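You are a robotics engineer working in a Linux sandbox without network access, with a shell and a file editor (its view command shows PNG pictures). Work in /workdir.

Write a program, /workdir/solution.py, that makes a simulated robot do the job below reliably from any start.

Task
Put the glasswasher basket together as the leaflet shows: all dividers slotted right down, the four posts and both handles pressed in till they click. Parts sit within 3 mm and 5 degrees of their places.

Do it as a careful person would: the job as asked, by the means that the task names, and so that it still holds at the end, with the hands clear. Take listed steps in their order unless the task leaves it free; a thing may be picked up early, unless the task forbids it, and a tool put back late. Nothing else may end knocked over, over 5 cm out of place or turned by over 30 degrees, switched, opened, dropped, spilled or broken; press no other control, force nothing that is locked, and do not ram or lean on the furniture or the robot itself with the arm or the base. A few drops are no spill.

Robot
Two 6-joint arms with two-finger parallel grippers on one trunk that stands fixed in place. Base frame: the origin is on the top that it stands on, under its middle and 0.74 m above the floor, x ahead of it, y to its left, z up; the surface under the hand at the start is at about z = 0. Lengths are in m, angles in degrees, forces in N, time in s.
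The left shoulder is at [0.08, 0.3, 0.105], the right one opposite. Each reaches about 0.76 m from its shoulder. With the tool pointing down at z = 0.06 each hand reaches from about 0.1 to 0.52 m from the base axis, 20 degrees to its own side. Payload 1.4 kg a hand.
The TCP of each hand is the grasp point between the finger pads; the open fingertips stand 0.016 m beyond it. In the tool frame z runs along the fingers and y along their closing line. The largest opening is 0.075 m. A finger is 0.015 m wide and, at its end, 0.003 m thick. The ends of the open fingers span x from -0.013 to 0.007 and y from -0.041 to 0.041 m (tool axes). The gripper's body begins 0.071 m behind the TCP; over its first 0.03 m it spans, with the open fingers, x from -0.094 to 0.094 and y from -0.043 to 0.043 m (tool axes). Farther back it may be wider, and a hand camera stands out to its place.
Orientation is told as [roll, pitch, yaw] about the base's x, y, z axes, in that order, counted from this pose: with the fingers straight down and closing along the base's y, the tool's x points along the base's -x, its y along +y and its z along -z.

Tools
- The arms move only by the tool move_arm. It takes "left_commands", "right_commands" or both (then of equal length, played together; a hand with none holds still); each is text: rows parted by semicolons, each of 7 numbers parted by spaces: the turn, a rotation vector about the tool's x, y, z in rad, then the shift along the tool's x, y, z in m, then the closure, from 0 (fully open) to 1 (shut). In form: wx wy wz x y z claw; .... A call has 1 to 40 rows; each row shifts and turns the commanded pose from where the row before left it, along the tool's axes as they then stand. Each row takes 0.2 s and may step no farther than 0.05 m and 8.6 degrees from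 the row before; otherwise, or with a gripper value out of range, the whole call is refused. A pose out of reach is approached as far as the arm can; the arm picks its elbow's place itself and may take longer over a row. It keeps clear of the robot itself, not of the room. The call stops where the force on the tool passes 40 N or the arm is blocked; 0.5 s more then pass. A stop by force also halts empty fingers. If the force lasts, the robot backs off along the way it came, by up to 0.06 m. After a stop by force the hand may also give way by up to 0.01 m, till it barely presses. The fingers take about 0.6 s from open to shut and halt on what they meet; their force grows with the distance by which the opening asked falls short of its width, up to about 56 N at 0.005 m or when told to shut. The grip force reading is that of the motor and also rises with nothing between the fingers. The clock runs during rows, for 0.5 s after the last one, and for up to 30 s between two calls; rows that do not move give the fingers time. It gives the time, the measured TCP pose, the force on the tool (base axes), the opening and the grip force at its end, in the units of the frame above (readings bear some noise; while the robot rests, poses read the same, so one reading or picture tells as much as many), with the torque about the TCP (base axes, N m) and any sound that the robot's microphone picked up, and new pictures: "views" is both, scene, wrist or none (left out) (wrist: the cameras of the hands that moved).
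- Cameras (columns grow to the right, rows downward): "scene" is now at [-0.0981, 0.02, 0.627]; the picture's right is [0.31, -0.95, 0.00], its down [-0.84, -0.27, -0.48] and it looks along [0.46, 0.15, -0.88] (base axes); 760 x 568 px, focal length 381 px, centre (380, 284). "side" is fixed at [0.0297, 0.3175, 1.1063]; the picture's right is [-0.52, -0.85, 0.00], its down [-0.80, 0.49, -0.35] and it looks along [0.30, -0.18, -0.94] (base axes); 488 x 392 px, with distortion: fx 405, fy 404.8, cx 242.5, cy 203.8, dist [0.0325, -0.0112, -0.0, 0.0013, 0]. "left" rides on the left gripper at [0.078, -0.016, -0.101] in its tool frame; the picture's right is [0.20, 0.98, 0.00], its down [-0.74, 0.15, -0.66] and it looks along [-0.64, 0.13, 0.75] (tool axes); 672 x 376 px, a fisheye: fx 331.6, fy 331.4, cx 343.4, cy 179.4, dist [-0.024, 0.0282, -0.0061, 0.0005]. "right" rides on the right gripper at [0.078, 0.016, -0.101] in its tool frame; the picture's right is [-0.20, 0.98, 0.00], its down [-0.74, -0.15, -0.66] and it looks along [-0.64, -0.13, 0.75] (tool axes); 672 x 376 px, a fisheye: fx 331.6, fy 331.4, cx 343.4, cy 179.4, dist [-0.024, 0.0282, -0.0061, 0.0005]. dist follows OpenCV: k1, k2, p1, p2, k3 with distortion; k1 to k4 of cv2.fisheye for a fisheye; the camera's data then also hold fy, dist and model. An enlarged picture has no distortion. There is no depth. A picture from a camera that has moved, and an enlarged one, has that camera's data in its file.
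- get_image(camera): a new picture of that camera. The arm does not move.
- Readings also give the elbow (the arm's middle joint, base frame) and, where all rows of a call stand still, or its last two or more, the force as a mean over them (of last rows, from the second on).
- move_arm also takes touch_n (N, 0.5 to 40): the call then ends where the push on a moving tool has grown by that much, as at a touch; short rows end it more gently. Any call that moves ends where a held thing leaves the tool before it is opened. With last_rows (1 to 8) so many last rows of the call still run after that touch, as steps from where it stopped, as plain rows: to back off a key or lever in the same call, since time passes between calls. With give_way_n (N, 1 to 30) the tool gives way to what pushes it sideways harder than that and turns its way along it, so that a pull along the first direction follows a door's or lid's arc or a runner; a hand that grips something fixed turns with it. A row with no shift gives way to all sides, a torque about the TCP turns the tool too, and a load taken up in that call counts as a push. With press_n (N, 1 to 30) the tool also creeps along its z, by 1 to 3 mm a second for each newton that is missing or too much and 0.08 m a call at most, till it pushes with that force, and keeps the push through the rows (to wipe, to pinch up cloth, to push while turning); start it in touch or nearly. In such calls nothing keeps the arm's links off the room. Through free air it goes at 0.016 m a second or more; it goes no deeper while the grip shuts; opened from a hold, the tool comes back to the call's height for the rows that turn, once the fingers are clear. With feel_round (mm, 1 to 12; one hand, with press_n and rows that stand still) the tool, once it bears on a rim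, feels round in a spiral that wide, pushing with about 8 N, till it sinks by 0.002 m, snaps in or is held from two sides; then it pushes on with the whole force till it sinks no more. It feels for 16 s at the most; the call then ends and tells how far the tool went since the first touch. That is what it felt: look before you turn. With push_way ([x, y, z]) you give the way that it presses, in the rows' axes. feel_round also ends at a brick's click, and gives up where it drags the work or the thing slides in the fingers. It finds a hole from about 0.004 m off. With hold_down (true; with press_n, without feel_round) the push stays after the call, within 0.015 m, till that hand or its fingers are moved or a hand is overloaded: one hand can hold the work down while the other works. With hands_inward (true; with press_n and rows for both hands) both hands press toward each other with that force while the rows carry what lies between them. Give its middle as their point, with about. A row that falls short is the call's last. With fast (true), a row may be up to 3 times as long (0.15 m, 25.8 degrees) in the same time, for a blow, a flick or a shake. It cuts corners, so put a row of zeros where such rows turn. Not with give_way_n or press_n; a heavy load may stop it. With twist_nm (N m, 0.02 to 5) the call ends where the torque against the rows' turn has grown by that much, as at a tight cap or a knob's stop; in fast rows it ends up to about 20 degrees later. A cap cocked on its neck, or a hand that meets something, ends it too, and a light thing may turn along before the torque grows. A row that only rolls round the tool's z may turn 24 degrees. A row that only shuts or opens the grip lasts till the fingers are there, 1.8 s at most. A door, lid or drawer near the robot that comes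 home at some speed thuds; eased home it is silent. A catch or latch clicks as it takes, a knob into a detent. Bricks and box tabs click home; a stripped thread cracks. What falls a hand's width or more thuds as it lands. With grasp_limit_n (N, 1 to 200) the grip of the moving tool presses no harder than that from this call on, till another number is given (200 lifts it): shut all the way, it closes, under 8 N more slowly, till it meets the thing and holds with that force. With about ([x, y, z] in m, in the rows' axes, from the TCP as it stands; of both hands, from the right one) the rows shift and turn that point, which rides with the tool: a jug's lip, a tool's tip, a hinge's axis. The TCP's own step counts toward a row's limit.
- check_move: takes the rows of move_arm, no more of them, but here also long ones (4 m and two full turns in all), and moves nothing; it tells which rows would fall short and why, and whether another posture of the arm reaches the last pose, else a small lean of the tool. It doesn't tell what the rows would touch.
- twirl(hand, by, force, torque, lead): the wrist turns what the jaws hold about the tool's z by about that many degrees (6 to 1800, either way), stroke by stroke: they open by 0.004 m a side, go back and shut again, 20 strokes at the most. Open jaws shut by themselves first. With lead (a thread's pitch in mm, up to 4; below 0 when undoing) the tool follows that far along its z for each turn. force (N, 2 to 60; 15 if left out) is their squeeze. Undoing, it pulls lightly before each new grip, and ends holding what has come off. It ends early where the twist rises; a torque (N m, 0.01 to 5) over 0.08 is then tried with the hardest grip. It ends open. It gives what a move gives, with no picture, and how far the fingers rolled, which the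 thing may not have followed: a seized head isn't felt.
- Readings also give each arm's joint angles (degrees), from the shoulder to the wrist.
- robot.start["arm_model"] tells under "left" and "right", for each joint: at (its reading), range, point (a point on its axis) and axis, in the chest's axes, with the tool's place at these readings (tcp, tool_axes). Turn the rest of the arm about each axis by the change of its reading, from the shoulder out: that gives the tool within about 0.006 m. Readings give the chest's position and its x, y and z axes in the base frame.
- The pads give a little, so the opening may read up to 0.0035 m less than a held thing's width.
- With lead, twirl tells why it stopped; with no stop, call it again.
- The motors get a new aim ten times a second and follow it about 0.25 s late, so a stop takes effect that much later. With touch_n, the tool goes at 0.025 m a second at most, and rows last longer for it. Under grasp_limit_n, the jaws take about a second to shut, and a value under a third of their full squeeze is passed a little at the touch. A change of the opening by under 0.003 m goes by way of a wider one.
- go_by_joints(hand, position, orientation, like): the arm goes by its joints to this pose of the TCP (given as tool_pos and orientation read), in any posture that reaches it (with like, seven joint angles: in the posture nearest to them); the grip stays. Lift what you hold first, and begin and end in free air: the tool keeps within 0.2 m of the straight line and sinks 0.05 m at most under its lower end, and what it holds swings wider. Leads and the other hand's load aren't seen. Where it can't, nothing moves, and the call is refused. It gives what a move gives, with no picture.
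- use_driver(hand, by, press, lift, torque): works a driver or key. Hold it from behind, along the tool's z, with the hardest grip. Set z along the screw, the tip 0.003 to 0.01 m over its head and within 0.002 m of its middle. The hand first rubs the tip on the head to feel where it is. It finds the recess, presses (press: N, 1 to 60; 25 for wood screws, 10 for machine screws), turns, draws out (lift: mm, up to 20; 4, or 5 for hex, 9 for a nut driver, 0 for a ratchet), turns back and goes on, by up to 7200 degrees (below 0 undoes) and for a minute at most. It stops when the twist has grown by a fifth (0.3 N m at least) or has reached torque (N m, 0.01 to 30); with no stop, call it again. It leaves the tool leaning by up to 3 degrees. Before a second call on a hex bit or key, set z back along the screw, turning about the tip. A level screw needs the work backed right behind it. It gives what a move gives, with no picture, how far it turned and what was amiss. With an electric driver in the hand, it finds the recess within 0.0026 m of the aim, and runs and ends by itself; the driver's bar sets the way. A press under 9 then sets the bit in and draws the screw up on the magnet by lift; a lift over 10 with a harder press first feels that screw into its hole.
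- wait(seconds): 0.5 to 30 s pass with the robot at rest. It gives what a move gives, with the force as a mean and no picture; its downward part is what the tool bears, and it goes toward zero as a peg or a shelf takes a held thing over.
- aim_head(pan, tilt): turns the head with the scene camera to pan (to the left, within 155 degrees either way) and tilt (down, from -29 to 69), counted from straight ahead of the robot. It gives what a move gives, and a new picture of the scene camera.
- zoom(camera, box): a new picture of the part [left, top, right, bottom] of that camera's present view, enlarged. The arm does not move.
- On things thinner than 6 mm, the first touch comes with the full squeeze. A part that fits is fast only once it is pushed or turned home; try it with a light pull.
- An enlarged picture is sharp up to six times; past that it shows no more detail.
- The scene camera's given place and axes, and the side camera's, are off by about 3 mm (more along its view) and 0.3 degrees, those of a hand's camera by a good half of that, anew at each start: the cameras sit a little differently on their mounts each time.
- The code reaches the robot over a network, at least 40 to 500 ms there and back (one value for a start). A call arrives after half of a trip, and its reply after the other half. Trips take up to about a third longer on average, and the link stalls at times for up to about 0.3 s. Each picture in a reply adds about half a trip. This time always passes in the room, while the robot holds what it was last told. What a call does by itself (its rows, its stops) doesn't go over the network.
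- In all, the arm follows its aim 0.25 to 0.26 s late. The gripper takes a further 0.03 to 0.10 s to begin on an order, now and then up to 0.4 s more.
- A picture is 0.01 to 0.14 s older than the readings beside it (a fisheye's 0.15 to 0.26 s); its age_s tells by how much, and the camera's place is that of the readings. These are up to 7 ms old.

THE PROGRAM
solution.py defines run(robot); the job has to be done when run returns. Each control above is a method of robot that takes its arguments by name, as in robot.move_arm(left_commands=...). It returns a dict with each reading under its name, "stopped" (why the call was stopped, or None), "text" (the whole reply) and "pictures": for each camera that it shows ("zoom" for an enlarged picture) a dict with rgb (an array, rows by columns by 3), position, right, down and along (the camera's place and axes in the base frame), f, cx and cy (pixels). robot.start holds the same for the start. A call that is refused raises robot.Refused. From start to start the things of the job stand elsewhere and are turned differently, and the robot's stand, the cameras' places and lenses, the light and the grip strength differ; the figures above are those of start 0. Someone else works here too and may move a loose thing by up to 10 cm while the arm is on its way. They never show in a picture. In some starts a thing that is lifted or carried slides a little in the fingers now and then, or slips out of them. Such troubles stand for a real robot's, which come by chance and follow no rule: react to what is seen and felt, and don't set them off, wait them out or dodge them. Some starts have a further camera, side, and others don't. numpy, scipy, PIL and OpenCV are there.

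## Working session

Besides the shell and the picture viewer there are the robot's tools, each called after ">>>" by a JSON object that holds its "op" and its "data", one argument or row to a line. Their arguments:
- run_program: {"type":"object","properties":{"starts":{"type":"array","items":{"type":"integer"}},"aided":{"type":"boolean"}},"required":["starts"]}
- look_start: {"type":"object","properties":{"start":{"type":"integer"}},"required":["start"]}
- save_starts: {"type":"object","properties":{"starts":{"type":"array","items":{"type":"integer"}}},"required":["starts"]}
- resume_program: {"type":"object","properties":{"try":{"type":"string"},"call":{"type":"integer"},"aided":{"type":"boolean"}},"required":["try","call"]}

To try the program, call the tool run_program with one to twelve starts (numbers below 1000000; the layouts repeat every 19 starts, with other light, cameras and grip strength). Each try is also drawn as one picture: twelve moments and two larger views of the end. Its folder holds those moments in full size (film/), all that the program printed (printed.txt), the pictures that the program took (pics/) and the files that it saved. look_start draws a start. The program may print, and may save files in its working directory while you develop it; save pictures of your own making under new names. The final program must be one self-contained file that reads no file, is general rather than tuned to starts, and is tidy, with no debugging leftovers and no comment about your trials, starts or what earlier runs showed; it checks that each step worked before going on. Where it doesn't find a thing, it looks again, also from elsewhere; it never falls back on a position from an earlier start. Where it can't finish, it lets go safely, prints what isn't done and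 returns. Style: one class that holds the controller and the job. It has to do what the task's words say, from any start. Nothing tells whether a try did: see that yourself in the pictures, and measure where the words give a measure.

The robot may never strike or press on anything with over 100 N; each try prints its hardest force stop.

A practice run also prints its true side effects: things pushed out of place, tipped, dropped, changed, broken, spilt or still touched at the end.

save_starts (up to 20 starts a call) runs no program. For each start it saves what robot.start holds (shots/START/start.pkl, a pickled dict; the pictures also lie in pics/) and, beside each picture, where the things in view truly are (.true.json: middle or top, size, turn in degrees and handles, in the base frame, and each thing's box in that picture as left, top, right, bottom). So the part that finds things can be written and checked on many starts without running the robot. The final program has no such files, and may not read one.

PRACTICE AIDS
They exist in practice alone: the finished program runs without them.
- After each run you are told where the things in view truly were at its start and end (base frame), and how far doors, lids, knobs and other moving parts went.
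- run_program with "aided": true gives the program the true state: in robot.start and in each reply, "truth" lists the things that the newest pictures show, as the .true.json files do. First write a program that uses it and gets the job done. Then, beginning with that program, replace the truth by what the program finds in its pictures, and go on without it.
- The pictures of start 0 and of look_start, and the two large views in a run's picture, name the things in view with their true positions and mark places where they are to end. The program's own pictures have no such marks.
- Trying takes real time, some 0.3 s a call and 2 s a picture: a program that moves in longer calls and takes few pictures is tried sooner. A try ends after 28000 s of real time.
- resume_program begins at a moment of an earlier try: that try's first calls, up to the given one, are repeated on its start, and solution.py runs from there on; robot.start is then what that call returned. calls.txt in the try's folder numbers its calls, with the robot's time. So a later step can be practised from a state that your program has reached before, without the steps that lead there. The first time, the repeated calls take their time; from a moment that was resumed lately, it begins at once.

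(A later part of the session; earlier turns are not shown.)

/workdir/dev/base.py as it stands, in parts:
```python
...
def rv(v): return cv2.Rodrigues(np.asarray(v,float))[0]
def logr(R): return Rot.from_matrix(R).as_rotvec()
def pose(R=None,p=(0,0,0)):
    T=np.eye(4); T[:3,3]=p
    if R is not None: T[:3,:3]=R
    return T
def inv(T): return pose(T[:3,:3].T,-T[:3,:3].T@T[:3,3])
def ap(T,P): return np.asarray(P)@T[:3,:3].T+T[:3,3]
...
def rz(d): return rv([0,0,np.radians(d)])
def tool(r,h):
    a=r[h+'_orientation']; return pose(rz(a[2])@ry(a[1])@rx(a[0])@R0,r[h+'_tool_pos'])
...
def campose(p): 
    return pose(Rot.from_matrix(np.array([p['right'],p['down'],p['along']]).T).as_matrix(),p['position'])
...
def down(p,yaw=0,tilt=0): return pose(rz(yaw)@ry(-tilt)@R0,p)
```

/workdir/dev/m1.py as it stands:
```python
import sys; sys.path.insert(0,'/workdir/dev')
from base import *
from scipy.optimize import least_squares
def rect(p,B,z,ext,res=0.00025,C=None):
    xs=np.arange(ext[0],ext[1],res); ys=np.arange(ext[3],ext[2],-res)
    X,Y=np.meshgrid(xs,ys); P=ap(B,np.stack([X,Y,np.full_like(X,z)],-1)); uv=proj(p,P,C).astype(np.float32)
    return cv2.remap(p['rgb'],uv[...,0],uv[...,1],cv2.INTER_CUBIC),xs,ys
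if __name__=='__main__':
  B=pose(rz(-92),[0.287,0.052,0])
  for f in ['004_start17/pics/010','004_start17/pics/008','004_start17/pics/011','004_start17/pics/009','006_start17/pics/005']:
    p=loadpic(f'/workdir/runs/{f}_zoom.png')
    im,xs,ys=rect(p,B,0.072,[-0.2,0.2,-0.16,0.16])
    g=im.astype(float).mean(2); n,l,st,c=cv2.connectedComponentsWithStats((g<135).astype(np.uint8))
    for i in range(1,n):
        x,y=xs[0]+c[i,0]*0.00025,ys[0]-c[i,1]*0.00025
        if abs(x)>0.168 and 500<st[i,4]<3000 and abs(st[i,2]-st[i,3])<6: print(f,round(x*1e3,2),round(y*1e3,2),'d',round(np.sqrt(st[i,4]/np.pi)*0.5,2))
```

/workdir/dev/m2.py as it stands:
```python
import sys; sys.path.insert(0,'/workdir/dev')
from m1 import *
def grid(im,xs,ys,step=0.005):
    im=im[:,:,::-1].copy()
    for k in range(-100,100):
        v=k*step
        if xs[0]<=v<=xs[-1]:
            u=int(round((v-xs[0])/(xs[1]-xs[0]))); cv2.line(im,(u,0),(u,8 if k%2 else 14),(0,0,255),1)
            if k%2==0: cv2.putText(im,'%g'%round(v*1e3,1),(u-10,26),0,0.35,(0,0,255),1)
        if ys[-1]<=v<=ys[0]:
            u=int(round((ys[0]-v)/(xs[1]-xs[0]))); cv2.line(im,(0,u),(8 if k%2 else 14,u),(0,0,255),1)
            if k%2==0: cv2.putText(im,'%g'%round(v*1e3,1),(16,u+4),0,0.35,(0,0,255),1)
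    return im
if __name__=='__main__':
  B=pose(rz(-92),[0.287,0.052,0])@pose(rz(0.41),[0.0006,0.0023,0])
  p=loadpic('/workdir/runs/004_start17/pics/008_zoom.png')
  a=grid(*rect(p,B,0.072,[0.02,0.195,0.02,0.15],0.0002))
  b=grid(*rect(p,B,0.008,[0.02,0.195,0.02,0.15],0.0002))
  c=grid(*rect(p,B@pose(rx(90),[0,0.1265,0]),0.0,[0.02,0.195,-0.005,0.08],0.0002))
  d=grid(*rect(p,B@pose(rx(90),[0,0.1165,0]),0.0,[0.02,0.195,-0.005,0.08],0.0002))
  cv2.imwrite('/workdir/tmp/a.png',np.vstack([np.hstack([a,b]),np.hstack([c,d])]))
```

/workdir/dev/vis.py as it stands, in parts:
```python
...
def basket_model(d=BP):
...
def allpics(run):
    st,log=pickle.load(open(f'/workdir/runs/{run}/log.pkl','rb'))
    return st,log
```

```bash
cd /workdir
cat > dev/v2.py <<'E'
from base import *
def unit(v): return v/np.linalg.norm(v,axis=-1,keepdims=True)
def project(view,P):
    X=(P-view['C'][:3,3])@view['C'][:3,:3]
    return X[...,:2]/np.maximum(X[...,2:],1e-3)*view['f']+view['c'],X
def mkview(p,C=None,gain=1):
    return dict(C=campose(p) if C is None else C,f=p['f'],c=np.array([p['cx'],p['cy']]),rgb=p['rgb'],img=cv2.GaussianBlur(p['rgb'].astype(np.float32)*np.float32(gain),(0,0),0.8))
def tint(c,name):
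    r,g,b=c[...,0],c[...,1],c[...,2]; s=(r+g+b)/3+12
    if name=='beige': return np.minimum(((r+g)/2-b)/s/0.12,np.minimum((r-g)/s/0.06+1.6,(0.36-(r-g)/s)/0.1))
    if name=='blue': return (b-np.maximum(r,g))/s/0.3
    if name=='red': return (r-np.maximum(g,b))/s/0.4
    if name=='green': return (g-np.maximum(r,b))/s/0.18
    return np.minimum(2-(c.max(-1)-c.min(-1))/s/0.14,s/100)
def polyline(pts,step,closed=True):
    """samples, tangents of a counter-clockwise outline"""
    pts=np.array(pts,float); out=[]
    for a,b in zip(pts,np.roll(pts,-1,0)):
        L=np.linalg.norm(b-a); n=int(round(L/step))
        out+=[np.r_[a+(b-a)*(i+.5)/n,(b-a)/L] for i in range(n)]
    return np.array(out)
def circle(x,y,r,n):
    a=(np.arange(n)+.5)*2*np.pi/n
    return np.c_[x+r*np.cos(a),y+r*np.sin(a),-np.sin(a),np.cos(a)]
def slab(outline,holes,half,rad,colour,step,extra=None):
    S=np.vstack([polyline(outline,step)]+[circle(*h,10)*[1,1,-1,-1] for h in holes])
    z=np.zeros(len(S)); n=np.c_[S[:,3],z,-S[:,2]]; E=[]
    for s in(-1,1):
        f=np.c_[z,z+s,z]
        E.append(np.c_[np.c_[S[:,0],z+s*(half-rad),S[:,1]]-rad*n,S[:,2],z,S[:,3],n,f,z+rad])
    E=np.vstack(E); E[:,:3]/=1e3; E[:,12]/=1e3
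    mask=np.zeros((400,1600),np.uint8); cv2.fillPoly(mask,[np.int32(np.array(outline)*4+[800,40])],1)
    for x,y,r in holes: cv2.circle(mask,(int(x*4+800),int(y*4+40)),int(r*4),0,-1)
    def solid(P):
        i=np.clip((P[...,0]*4e3+800.5).astype(int),0,1599); j=np.clip((P[...,2]*4e3+40.5).astype(int),0,399)
        return (mask[j,i]>0)&(np.abs(P[...,1])<half/1e3)
    return dict(E=E,solid=solid,colour=colour)
def lathe(profile,x,step,N=24):
    """profile: (radius, z) from bottom to top"""
    E=[]; pr=np.array(profile,float); d=np.diff(pr,axis=0); nm=unit(np.c_[d[:,1],-d[:,0]]); D=2*np.pi/N
    for k in range(N):
        u=np.array([np.cos(k*D),np.sin(k*D),0]); t=np.array([-u[1],u[0],0]); Z=np.array([0,0,1.]); o=np.array([x,0,0])
        for i in range(1,len(pr)-1):
            if np.cross(np.r_[d[i-1],0],np.r_[d[i],0])[2]>0: E.append(np.r_[o+pr[i,0]*u+pr[i,1]*Z,t,nm[i-1,0]*u+nm[i-1,1]*Z,nm[i,0]*u+nm[i,1]*Z,0])
    for i in range(len(d)):
        if d[i,0]==0:
            n=max(1,int(round(d[i,1]/step)))
            for z in pr[i,1]+d[i,1]*(np.arange(n)+.5)/n:
                for a,b in(((1,0,0),(0,1,0)),((0,1,0),(-1,0,0)),((-1,0,0),(0,-1,0)),((0,-1,0),(1,0,0))): E.append(np.r_[x,0,z,0,0,1,a,b,pr[i,0]])
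    E=np.array(E); E[:,:3]/=1e3; E[:,12]/=1e3
    def solid(P): return np.hypot(P[...,0]-x/1e3,P[...,1])<np.interp(P[...,2],pr[:,1]/1e3+np.arange(len(pr))*1e-9,pr[:,0]/1e3)
    return dict(E=E,solid=solid)
def contour(m,eye):
    E=m['E']; v=eye-E[:,:3]
    if 'boxes' in m:
        idx=np.flatnonzero(unit(v)[:,2]>0.15); idx=idx[~hidden(E[idx,:3],eye,m['boxes'])]
        return E[idx,:3],E[idx,3:6],E[idx,6:9],idx
    a,b=(v*E[:,6:9]).sum(1),(v*E[:,9:12]).sum(1); idx=np.flatnonzero(a*b<0); E=E[idx]; v=unit(v[idx])
    out=unit(np.abs(b[idx,None])*E[:,6:9]+np.abs(a[idx,None])*E[:,9:12]); P=E[:,:3]+E[:,12:]*out
    s=np.geomspace(0.0008,0.13,26); s=np.r_[s,-s]
    free=~m['solid']((P+0.0006*out)[:,None]+s[None,:,None]*v[:,None]).any(1)
    return P[free],E[free,3:6],out[free],idx[free]
def hidden(P,eye,boxes):
    d=eye-P; d=1/np.where(np.abs(d)<1e-9,1e-9,d)[:,None]
    a=(boxes[:,:3]-boxes[:,3:]-P[:,None])*d; b=(boxes[:,:3]+boxes[:,3:]-P[:,None])*d
    lo=np.minimum(a,b).max(2); hi=np.maximum(a,b).min(2)
    return ((lo<hi)&(hi>1e-4)&(lo<1)).any(1)
def edges(m,view,T,width,pts=None):
    P,t,o,idx=pts or contour(m,ap(inv(T),view['C'][:3,3]))
    uv,X=project(view,ap(T,P)); H,W=view['img'].shape[:2]
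    t=unit(project(view,ap(T,P+1e-4*t))[0]-uv+1e-12); n=np.c_[-t[:,1],t[:,0]]; sc=((project(view,ap(T,P+1e-4*o))[0]-uv)*n).sum(1)*1e4
    ok=(X[:,2]>0.02)&(uv.min(1)>3)&(uv[:,0]<W-4)&(uv[:,1]<H-4)&(np.abs(sc)>400)
    n=(n*np.sign(sc)[:,None])[ok]; P,uv,t,X,idx=P[ok],uv[ok],t[ok],X[ok],idx[ok]
    if not len(P): return dict(P=P,q=uv,n=n,idx=idx,all=idx,w=np.zeros(0))
    reach=np.clip(width*view['f']/X[:,2],2,30); top=int(reach.max())+2
    s=np.arange(-top,top+.1,0.5); pr=0
    for k in(-1,0,1):
        G=(uv[:,None]+k*t[:,None]+s[None,:,None]*n[:,None]).astype(np.float32)
        pr=pr+cv2.remap(view['img'],G[...,0],G[...,1],cv2.INTER_CUBIC,borderMode=cv2.BORDER_REPLICATE)/3
    g=np.linalg.norm(pr[:,4:-2]-pr[:,2:-4],axis=2)[:,:]; s=s[3:-3]; c=tint(pr,m['colour']); ins,out=c[:,:-6],c[:,6:]
    if 'boxes' in m: y=(pr[...,0]+pr[...,1])/2-pr[...,2]; good=(ins>0.7)*(y[:,:-6]>y[:,6:])
    else: good=(ins>0.8)*np.where(out<0.8*ins,1,0.4)
    pk=(g[:,1:-1]>=g[:,:-2])&(g[:,1:-1]>g[:,2:])&(g[:,1:-1]>4)&(np.abs(s[1:-1])<=reach[:,None])
    score=pk*good[:,1:-1]*np.sqrt(np.minimum(g[:,1:-1],40))*np.exp(-(s[1:-1]/reach[:,None])**2)
    j=score.argmax(1)+1; r=np.arange(len(j)); f=score.max(1)>0
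    a,b,c=g[r,j-1],g[r,j],g[r,j+1]; off=s[j]+0.25*(a-c)/np.minimum(a-2*b+c,-1e-6)
    return dict(P=P[f],q=(uv+off[:,None]*n)[f],n=n[f],idx=idx[f],all=idx,w=reach[f])
def fit(m,views,T0,sig,F=None,T=None,widths=(8,5,3,1.5,1)):
    F=T0 if F is None else F; T=T0 if T is None else T; Fi=inv(F); info=np.diag(1/np.array(sig,float)**2); K=Fi@T0
    for w in widths:
        found=[edges(m,v,T,w/1e3) for v in views]
        for it in range(3):
            D=Fi@T@inv(K); x=np.r_[logr(D[:3,:3]),D[:3,3]]; A=info.copy(); b=info@x; c=F[:3,:3]@D[:3,3]+F[:3,3]
            for v,e in zip(views,found):
                Pw=ap(T,e['P']); uv,X=project(v,Pw); e['r']=r=((uv-e['q'])*e['n']).sum(1)
                g=np.c_[e['n'],-(e['n']*X[:,:2]).sum(1)/X[:,2]]*(v['f']/X[:,2:])@v['C'][:3,:3].T
                Jm=np.c_[np.cross(Pw-c,g)@F[:3,:3],g@F[:3,:3]]; wt=1/(1+(r/(e['w']/4))**2)/np.maximum(1,e['w']/3)**2
                A+=Jm.T@(Jm*wt[:,None]); b+=Jm.T@(wt*r)
            d=-np.linalg.solve(A,b); T=F@pose(rv(d[:3])@D[:3,:3],D[:3,3]+d[3:])@K
    for e in found: e['hit']=e['idx'][np.abs(e['r'])<0.9]
    return T,found,np.linalg.inv(A)
def draw(view,T,m,e=None,z=1):
    im=cv2.resize(view['rgb'][:,:,::-1],None,fx=z,fy=z,interpolation=cv2.INTER_CUBIC)
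    P,t,o,idx=contour(m,ap(inv(T),view['C'][:3,3])); uv,X=project(view,ap(T,P))
    for u,x,i in zip(uv,X,idx):
        if x[2]>0.02 and np.abs(u).max()<5000: cv2.circle(im,tuple(int(a) for a in ((u+.5)*z-.5)*16),16,(0,255,255) if e is not None and i in e['hit'] else (255,0,255),-1,cv2.LINE_AA,4)
    return im
E
cat > dev/m5.py <<'E'
import vis
from v2 import *
from m2 import grid
from scipy.optimize import least_squares
# bundle adjustment of the basket's dimensions
out=[o for o in pickle.load(open('/workdir/tmp/fits2.pkl','rb'))]
keys=list(vis.BP); P=dict(vis.BP)
def bm(P):
    m=vis.basket_model(P); m['colour']='beige'; return m
m=bm(P); NR=int((m['E'][:,2]>0.05).sum()); good=[]
for p,T,i in out:
    v=mkview(p,np.eye(4)); best=None
    for dx in(0,-1,1):
      for dy in(0,-1,1):
        T1,f,_=fit(m,[v],T@pose(None,[dx*0.0223,dy*0.021,0]),[1]*6,widths=(3,1.5,1)); s=(f[0]['hit']<NR).sum()
        if best is None or s>best[0]: best=(s,T1,f[0])
    good.append([v,best[1]]); print(best[0],(best[2]['all']<NR).sum(),end=' | ')
free=[k for k in keys if k not in('hx',)]
for it in range(3):
    m=bm(P); dE=np.stack([(bm({**P,k:P[k]+1})['E'][:,:3]-m['E'][:,:3]) for k in free],-1); A=0;b=0;rs=[]
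    for g in good:
        v=g[0]; g[1],f,_=fit(m,[v],g[1],[1]*6,widths=(1.5,1)); e=f[0]; T=g[1]
        Pw=ap(T,e['P']); uv,X=project(v,Pw); r=((uv-e['q'])*e['n']).sum(1); gg=np.c_[e['n'],-(e['n']*X[:,:2]).sum(1)/X[:,2]]*(v['f']/X[:,2:])
        Jp=np.c_[np.cross(Pw,gg),gg]; Jd=np.einsum('ni,nik->nk',gg@T[:3,:3],dE[e['idx']]); w=np.sqrt(1/(1+(r/0.5)**2))[:,None]
        Jp*=w;Jd*=w;r=r*w[:,0]; Q=np.linalg.qr(Jp)[0]; Jd-=Q@(Q.T@Jd); A=A+Jd.T@Jd; b=b+Jd.T@r; rs.append(np.median(np.abs(e['r'])))
    d=-np.linalg.solve(A+np.eye(len(free))*1,b)
    for k,x in zip(free,d): P[k]+=x
    print('\n',{k:round(float(v),2) for k,v in P.items()},np.mean(rs))
E
cd dev; time python3 m5.py
```

```text
475 488 | 128 246 | 159 273 | 131 189 | 223 391 | 122 157 | 115 205 | 159 254 | 157 246 | 159 248 | 156 252 | 156 254 | 163 266 | 167 259 | 126 217 | 162 265 | 136 187 | 237 401 | 130 164 | 135 210 | 369 488 | 106 247 | 159 262 | 120 182 | 203 399 | 112 153 | 134 206 | 132 258 | 148 254 | 143 256 | 135 257 | 137 256 | 149 273 | 144 264 | 102 223 | 155 260 | 123 183 | 233 409 | 103 151 | 124 206 | 458 488 | 93 292 | 168 271 | 147 183 | 232 407 | 133 154 | 150 205 | 168 252 | 170 246 | 171 246 | 161 248 | 163 249 | 178 265 | 172 258 | 127 226 | 162 254 | 149 174 | 290 447 | 120 144 | 152 207 | 
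 {'hx': 173.0, 'hy': 130.85, 'hd': 5.51, 'gx': 176.06, 'gy': 54.75, 'gd': 4.63, 'ox': 184.4, 'oy': 141.8, 'ix': 168.31, 'iy': 126.05, 'px': 22.4, 'py': 20.98, 'wx': 7.81, 'wy': 7.35, 'fz': 6.25, 'rz': 71.64} 0.21944391141114625

 {'hx': 173.0, 'hy': 130.75, 'hd': 5.48, 'gx': 176.01, 'gy': 54.69, 'gd': 4.61, 'ox': 184.31, 'oy': 141.62, 'ix': 168.22, 'iy': 125.97, 'px': 22.4, 'py': 20.96, 'wx': 7.82, 'wy': 7.33, 'fz': 6.37, 'rz': 71.68} 0.11964618261516916

 {'hx': 173.0, 'hy': 130.71, 'hd': 5.47, 'gx': 176.0, 'gy': 54.68, 'gd': 4.59, 'ox': 184.28, 'oy': 141.57, 'ix': 168.2, 'iy': 125.94, 'px': 22.4, 'py': 20.96, 'wx': 7.82, 'wy': 7.33, 'fz': 6.4, 'rz': 71.69} 0.11761649738985731
real	0m17.699s
user	0m16.793s
sys	0m0.890s
```

```bash
cd /workdir
cat > dev/m6.py <<'E'
from v2 import *
import vis
from m2 import grid
from m1 import rect
BP={'hx': 173.0, 'hy': 130.72, 'hd': 5.47, 'gx': 176.0, 'gy': 54.7, 'gd': 4.6, 'ox': 184.3, 'oy': 141.6, 'ix': 168.2, 'iy': 125.95, 'px': 22.4, 'py': 20.96, 'wx': 7.82, 'wy': 7.33, 'fz': 6.4, 'rz': 71.7}
bm=vis.basket_model(BP); bm['colour']='beige'; NR=int((bm['E'][:,2]>0.05).sum())
st,log=vis.allpics('007_start17')
B=pose(rz(-91.6),[0.287,0.052,0])
D={'left':pose(rv(np.radians([0.6,2.7,3.2])),[-0.001,0.004,0.004]),'right':pose(rv(np.radians([0.3,1.5,-1.3])),[0.002,-0.005,0.004])}
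import itertools
V={}; HT={}
for tag,r,cmd in log:
    if 'left_tool_pos' in r: last=r
    if 'zoom' in r.get('pictures',{}) and not tag.endswith(('above','grip')):
        p=r['pictures']['zoom']; C=campose(p); name=tag.split('_')[0]; starts=[np.eye(4)]
        if '_' in tag:
            h=min(D,key=lambda h:np.linalg.norm(tool(last,h)[:3,3]-C[:3,3])); H=tool(last,h)
            starts=[H@D[h]@pose(rv(np.radians(a)))@inv(H) for a in itertools.product([0,-2,2],repeat=3)]
        best=None
        for S in starts:
            v=mkview(p,S@C); T,f,_=fit(bm,[v],B,[1]*6); s=(f[0]['hit']<NR).sum()
            if best is None or s>best[0]: best=(s,B@inv(T)@S@C,(f[0]['all']<NR).sum())
        v['C']=best[1]; V.setdefault(name,[]).append(v); print(tag,best[0],best[2],end=' | ')
        if tag.endswith('held'): HT[name]=v['C']@inv(C)@H
pickle.dump((V,HT,B),open('/workdir/tmp/held.pkl','wb'))
E
cd dev; python3 m6.py; cat > m7.py <<'E'
from v2 import *
from m2 import grid
V,HT,B=pickle.load(open('/workdir/tmp/held.pkl','rb'))
def rectv(v,T,y,ext,res):
    xs=np.arange(ext[0],ext[1],res); ys=np.arange(ext[3],ext[2],-res); X,Z=np.meshgrid(xs,ys)
    uv=project(v,ap(T,np.stack([X,np.full_like(X,y),Z],-1)))[0].astype(np.float32)
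    return grid(cv2.remap(v['rgb'],uv[...,0],uv[...,1],cv2.INTER_CUBIC),xs,ys)
rect_=lambda a,b,h:[(-a,b),(a,b),(a,h),(-a,h)]
M=dict(long=slab(rect_(167,0,60),[],2,0,'white',5),cross=slab(rect_(123,0,60),[],2,0,'blue',5),handle=slab([(-63,16),(-47,16),(-47,52),(47,52),(47,16),(63,16),(63,66),(-63,66)],[],7,2,'red',3),post=dict(lathe([(0,0),(5,0),(5,16),(10,16),(10,86),(5,86),(5,92),(0,92)],0,3),colour='green'))
G=dict(long=(15,0.056),cross=(15,0.056),handle=(15,0.064),post=(30,0.069)); PT={}
ims=[]
if __name__=='__main__':
 for n,m in M.items():
    T=HT[n]@inv(down([0,0,G[n][1]],0,G[n][0]))
    T,f,cov=fit(m,V[n],T,[.05]*3+[.01]*3,widths=(10,8,6,4,3,2,1)); PT[n]=T
    print(n,[(len(e['hit']),len(e['all'])) for e in f])
    ext={'long':[-0.175,0.175,-0.008,0.07],'cross':[-0.175,0.175,-0.008,0.07],'handle':[-0.0875,0.0875,-0.008,0.07],'post':[-0.04375,0.04375,-0.008,0.1]}[n]
    for k in {'long':[5],'cross':[5],'handle':[2,3],'post':[1,3]}[n]:
        v=V[n][k]; y=np.sign(ap(inv(T),v['C'][:3,3])[1])*0.002*(n in('long','cross')); TT=T
        if n=='post': e=ap(inv(T),v['C'][:3,3]); TT=T@pose(rz(np.degrees(np.arctan2(e[1],e[0]))+90))
        ims.append(rectv(v,TT,y,ext,0.0002))
 pickle.dump(PT,open('/workdir/tmp/heldT.pkl','wb'))
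 pad=lambda a:cv2.copyMakeBorder(a,0,0,0,max(0,1752-a.shape[1]),0)
 cv2.imwrite('/workdir/tmp/a.png',np.vstack([pad(ims[0]),pad(ims[1]),pad(np.hstack(ims[2:4])),pad(np.hstack(ims[4:]))]))
E
python3 m7.py
```

```text
long_held 100 181 | long_held2 132 223 | long 350 488 | long 115 184 | long 82 176 | long_other 192 221 | cross_held 265 283 | cross_held2 181 300 | cross 283 449 | cross 61 140 | cross 27 100 | cross_other 106 205 | handle_held 99 183 | handle_held2 125 223 | handle 11 60 | handle_other 189 219 | post_held 259 275 | post_held2 170 287 | post 80 163 | post_other 101 205 | long [(62, 128), (39, 103), (127, 158), (63, 88), (72, 91), (98, 158)]
cross [(52, 112), (31, 85), (87, 122), (58, 75), (42, 69), (73, 122)]
handle [(68, 98), (32, 91), (49, 74), (52, 113)]
post [(48, 94), (36, 94), (25, 88), (36, 98)]
```

View /workdir/tmp/a.png

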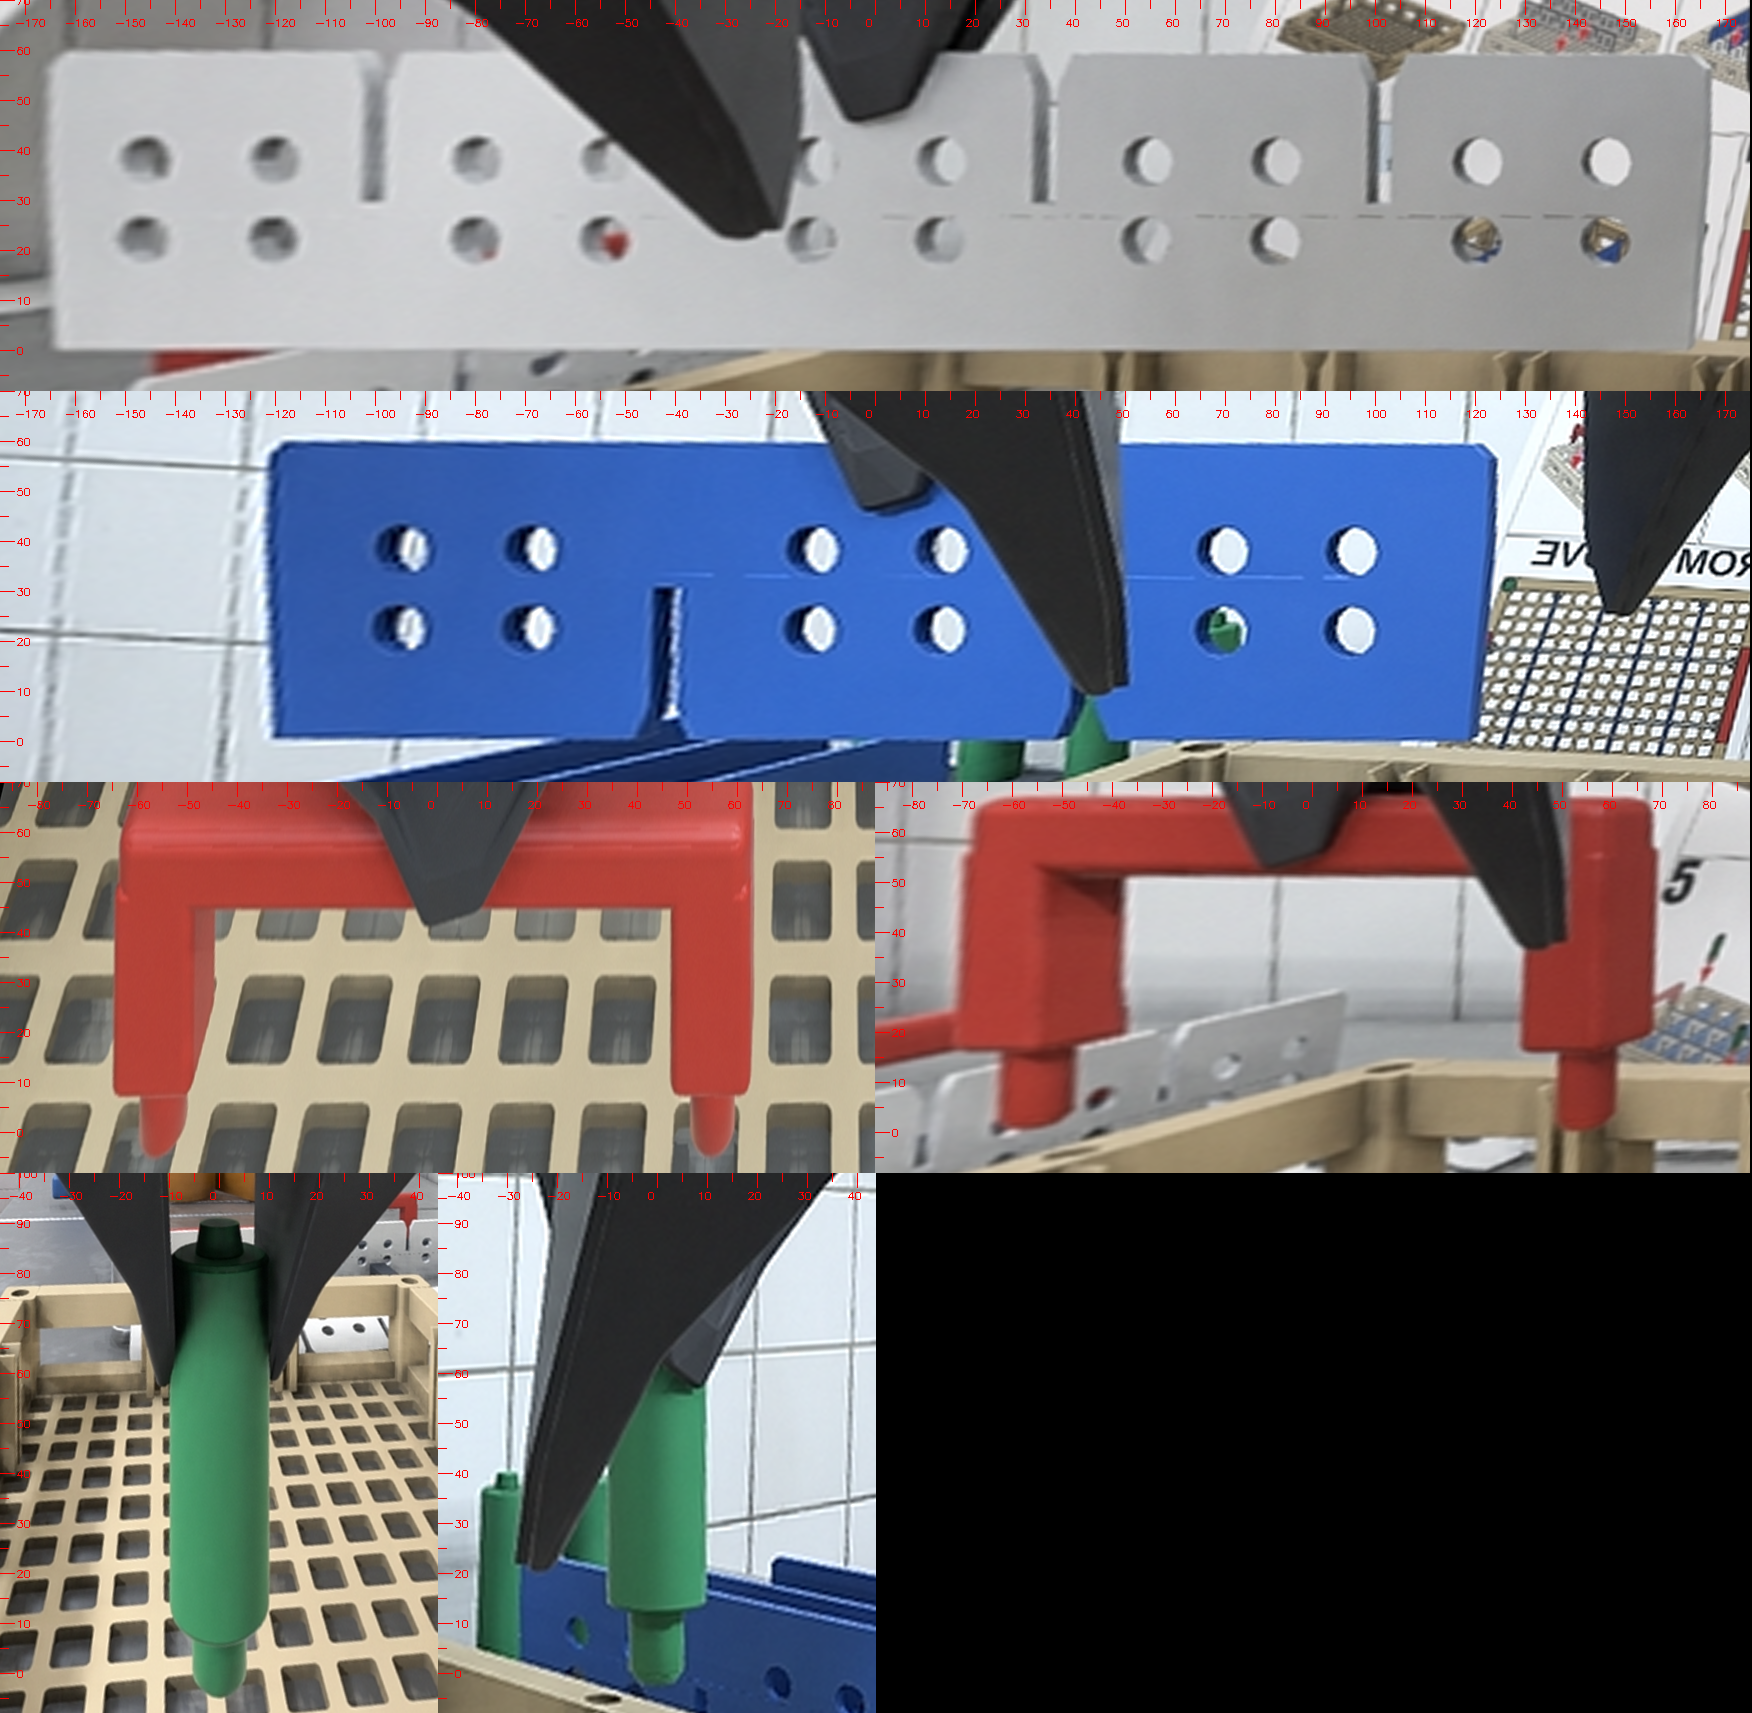

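```bash
cd /workdir; ls; wc -l dev/*; cat dev/base.py
```

```text
dev
mont.py
pics
runs
shots
solution.py
start0
tmp
      0 dev/__pycache__
     90 dev/base.py
     16 dev/m1.py
     21 dev/m2.py
     25 dev/m3.py
     25 dev/m4.py
     28 dev/m5.py
     25 dev/m6.py
     24 dev/m7.py
    107 dev/v2.py
     79 dev/vis.py
    440 total
import numpy as np, cv2, pickle, json, glob, os
from scipy.spatial.transform import Rotation as Rot
np.set_printoptions(precision=4,suppress=True,linewidth=200)
R0=np.diag([-1.,1,-1])
def rv(v): return cv2.Rodrigues(np.asarray(v,float))[0]
def logr(R): return Rot.from_matrix(R).as_rotvec()
def pose(R=None,p=(0,0,0)):
    T=np.eye(4); T[:3,3]=p
    if R is not None: T[:3,:3]=R
    return T
def inv(T): return pose(T[:3,:3].T,-T[:3,:3].T@T[:3,3])
def ap(T,P): return np.asarray(P)@T[:3,:3].T+T[:3,3]
def rx(d): return rv([np.radians(d),0,0])
def ry(d): return rv([0,np.radians(d),0])
def rz(d): return rv([0,0,np.radians(d)])
def tool(r,h):
    a=r[h+'_orientation']; return pose(rz(a[2])@ry(a[1])@rx(a[0])@R0,r[h+'_tool_pos'])
def rpy(T): return Rot.from_matrix(T[:3,:3]@R0).as_euler('xyz',degrees=True)
J=[0,1,3,4,5,6]
class Kin:
    def __init__(s,start,h):
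        m=start['arm_model'][h]; c=np.array(start['chest position'])
        s.at=np.radians(m['at'])[J]; s.lim=np.radians(m['range'])[J]
        s.pt=np.array(m['point'])[J]+c; s.ax=np.array(m['axis'])[J]; s.ax/=np.linalg.norm(s.ax,axis=1)[:,None]
        s.T0=pose(Rot.from_matrix(np.array(m['tool_axes']).T).as_matrix(),np.array(m['tcp'])+c)
    def fk(s,q,jac=False):
        R=np.eye(3);p=np.zeros(3);A=[];P=[]
        for i in range(6):
            A.append(R@s.ax[i]);P.append(R@s.pt[i]+p)
            Ri=rv(s.ax[i]*(q[i]-s.at[i])); p=p+R@(s.pt[i]-Ri@s.pt[i]); R=R@Ri
        T=pose(R,p)@s.T0
        if not jac: return T
        A=np.array(A);P=np.array(P)
        return T,np.vstack([np.cross(A,T[:3,3]-P).T,A.T]),P
    def ik(s,T,q=None):
        q=s.at.copy() if q is None else q.copy()
        for k in range(60):
            F,Jm,_=s.fk(q,True)
            e=np.r_[T[:3,3]-F[:3,3],0.2*logr(T[:3,:3]@F[:3,:3].T)]; Jm[3:]*=0.2
            if np.abs(e).max()<1e-5: break
            d=Jm.T@np.linalg.solve(Jm@Jm.T+1e-5*np.eye(6),e)
            q=np.clip(q+d*min(1,0.3/np.abs(d).max()),s.lim[:,0],s.lim[:,1])
        return q,np.abs(e).max()
def campose(p): 
    return pose(Rot.from_matrix(np.array([p['right'],p['down'],p['along']]).T).as_matrix(),p['position'])
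def proj(p,P,C=None):
    X=ap(inv(campose(p) if C is None else C),P); x=X[...,0]/X[...,2]; y=X[...,1]/X[...,2]
    m=p.get('model')
    if m=='fisheye':
        r=np.hypot(X[...,0],X[...,1])+1e-12; t=np.arctan2(r,X[...,2]); k=p['dist']
        d=t*(1+k[0]*t**2+k[1]*t**4+k[2]*t**6+k[3]*t**8); x=X[...,0]/r*d; y=X[...,1]/r*d
    elif m=='radial':
        k=p['dist']; r2=x*x+y*y; g=1+k[0]*r2+k[1]*r2**2+k[4]*r2**3
        x,y=x*g+2*k[2]*x*y+k[3]*(r2+2*x*x),y*g+k[2]*(r2+2*y*y)+2*k[3]*x*y
    return np.stack([p['cx']+p['f']*x,p['cy']+p.get('fy',p['f'])*y],-1)
def loadpic(f):
    p=json.load(open(f.replace('.png','.json'))); p['rgb']=cv2.imread(f)[:,:,::-1].copy()
    for k in ['position','right','down','along']: p[k]=np.array(p[k])
    return p
class Bot:
    def __init__(s,robot):
        s.robot=robot; s.r=robot.start; s.kin={h:Kin(robot.start,h) for h in ['left','right']}
        s.cmd={h:tool(s.r,h) for h in s.kin}; s.claw={h:0. for h in s.kin}; s.log=[]; s.cams=dict(robot.start['pictures'])
    def q(s,h): return np.radians(s.r[h+'_joint angles'])[J]
    def rec(s,tag,r):
        s.log.append((tag,r,{h:s.cmd[h].copy() for h in s.cmd}))
        for k,v in r.get('pictures',{}).items(): s.cams[k]=v
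    def save(s): pickle.dump((s.robot.start,s.log),open('log.pkl','wb'))
    def go(s,h,*Ts,claw=None,step=0.03,tag='',hold=0,**k):
        rows=[];c=s.cmd[h]
        if claw is not None: s.claw[h]=claw
        for T in Ts:
            D=inv(c)@T; w=logr(D[:3,:3]); n=max(1,int(np.ceil(max(np.linalg.norm(D[:3,3])/step,np.degrees(np.linalg.norm(w))/7))))
            c0=c
            for i in range(1,n+1):
                N=c0@pose(rv(w*i/n),D[:3,3]*i/n); d=inv(c)@N; rows.append(np.r_[logr(d[:3,:3]),d[:3,3],s.claw[h]]); c=N
        rows+=[np.r_[np.zeros(6),s.claw[h]]]*hold
        for i in range(0,len(rows),40):
            s.r=s.robot.move_arm(**{h+'_commands':'; '.join(' '.join('%.6f'%v for v in r) for r in rows[i:i+40])},**k)
        s.cmd[h]=c; s.rec(tag,s.r)
        M=tool(s.r,h)
        print(tag,h,s.r['time_s'],'err',np.round((M[:3,3]-c[:3,3])*1e3,1),np.round(np.degrees(logr(M[:3,:3]@c[:3,:3].T)),1),'F',s.r[h+'_force'],'w',s.r[h+'_gripper_width'],s.r[h+'_joint angles'],s.r['stopped'] or '')
        return s.r
    def look(s,cam,P,w,tag='',h=None):
        p=s.cams[cam]; u,v=proj(p,np.array(P,float)); H,W=p['rgb'].shape[:2]; h=h or w*H/W
        u=np.clip(u,w/2,W-w/2); v=np.clip(v,h/2,H-h/2)
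        r=s.robot.zoom(camera=cam,box=[int(u-w/2),int(v-h/2),int(u+w/2),int(v+h/2)]); s.rec(tag,r); return r['pictures']['zoom']
    def head(s,pan,tilt):
        r=s.robot.aim_head(pan=pan,tilt=tilt); s.rec('head',r); s.r=r
def down(p,yaw=0,tilt=0): return pose(rz(yaw)@ry(-tilt)@R0,p)wc: dev/__pycache__: Is a directory
```

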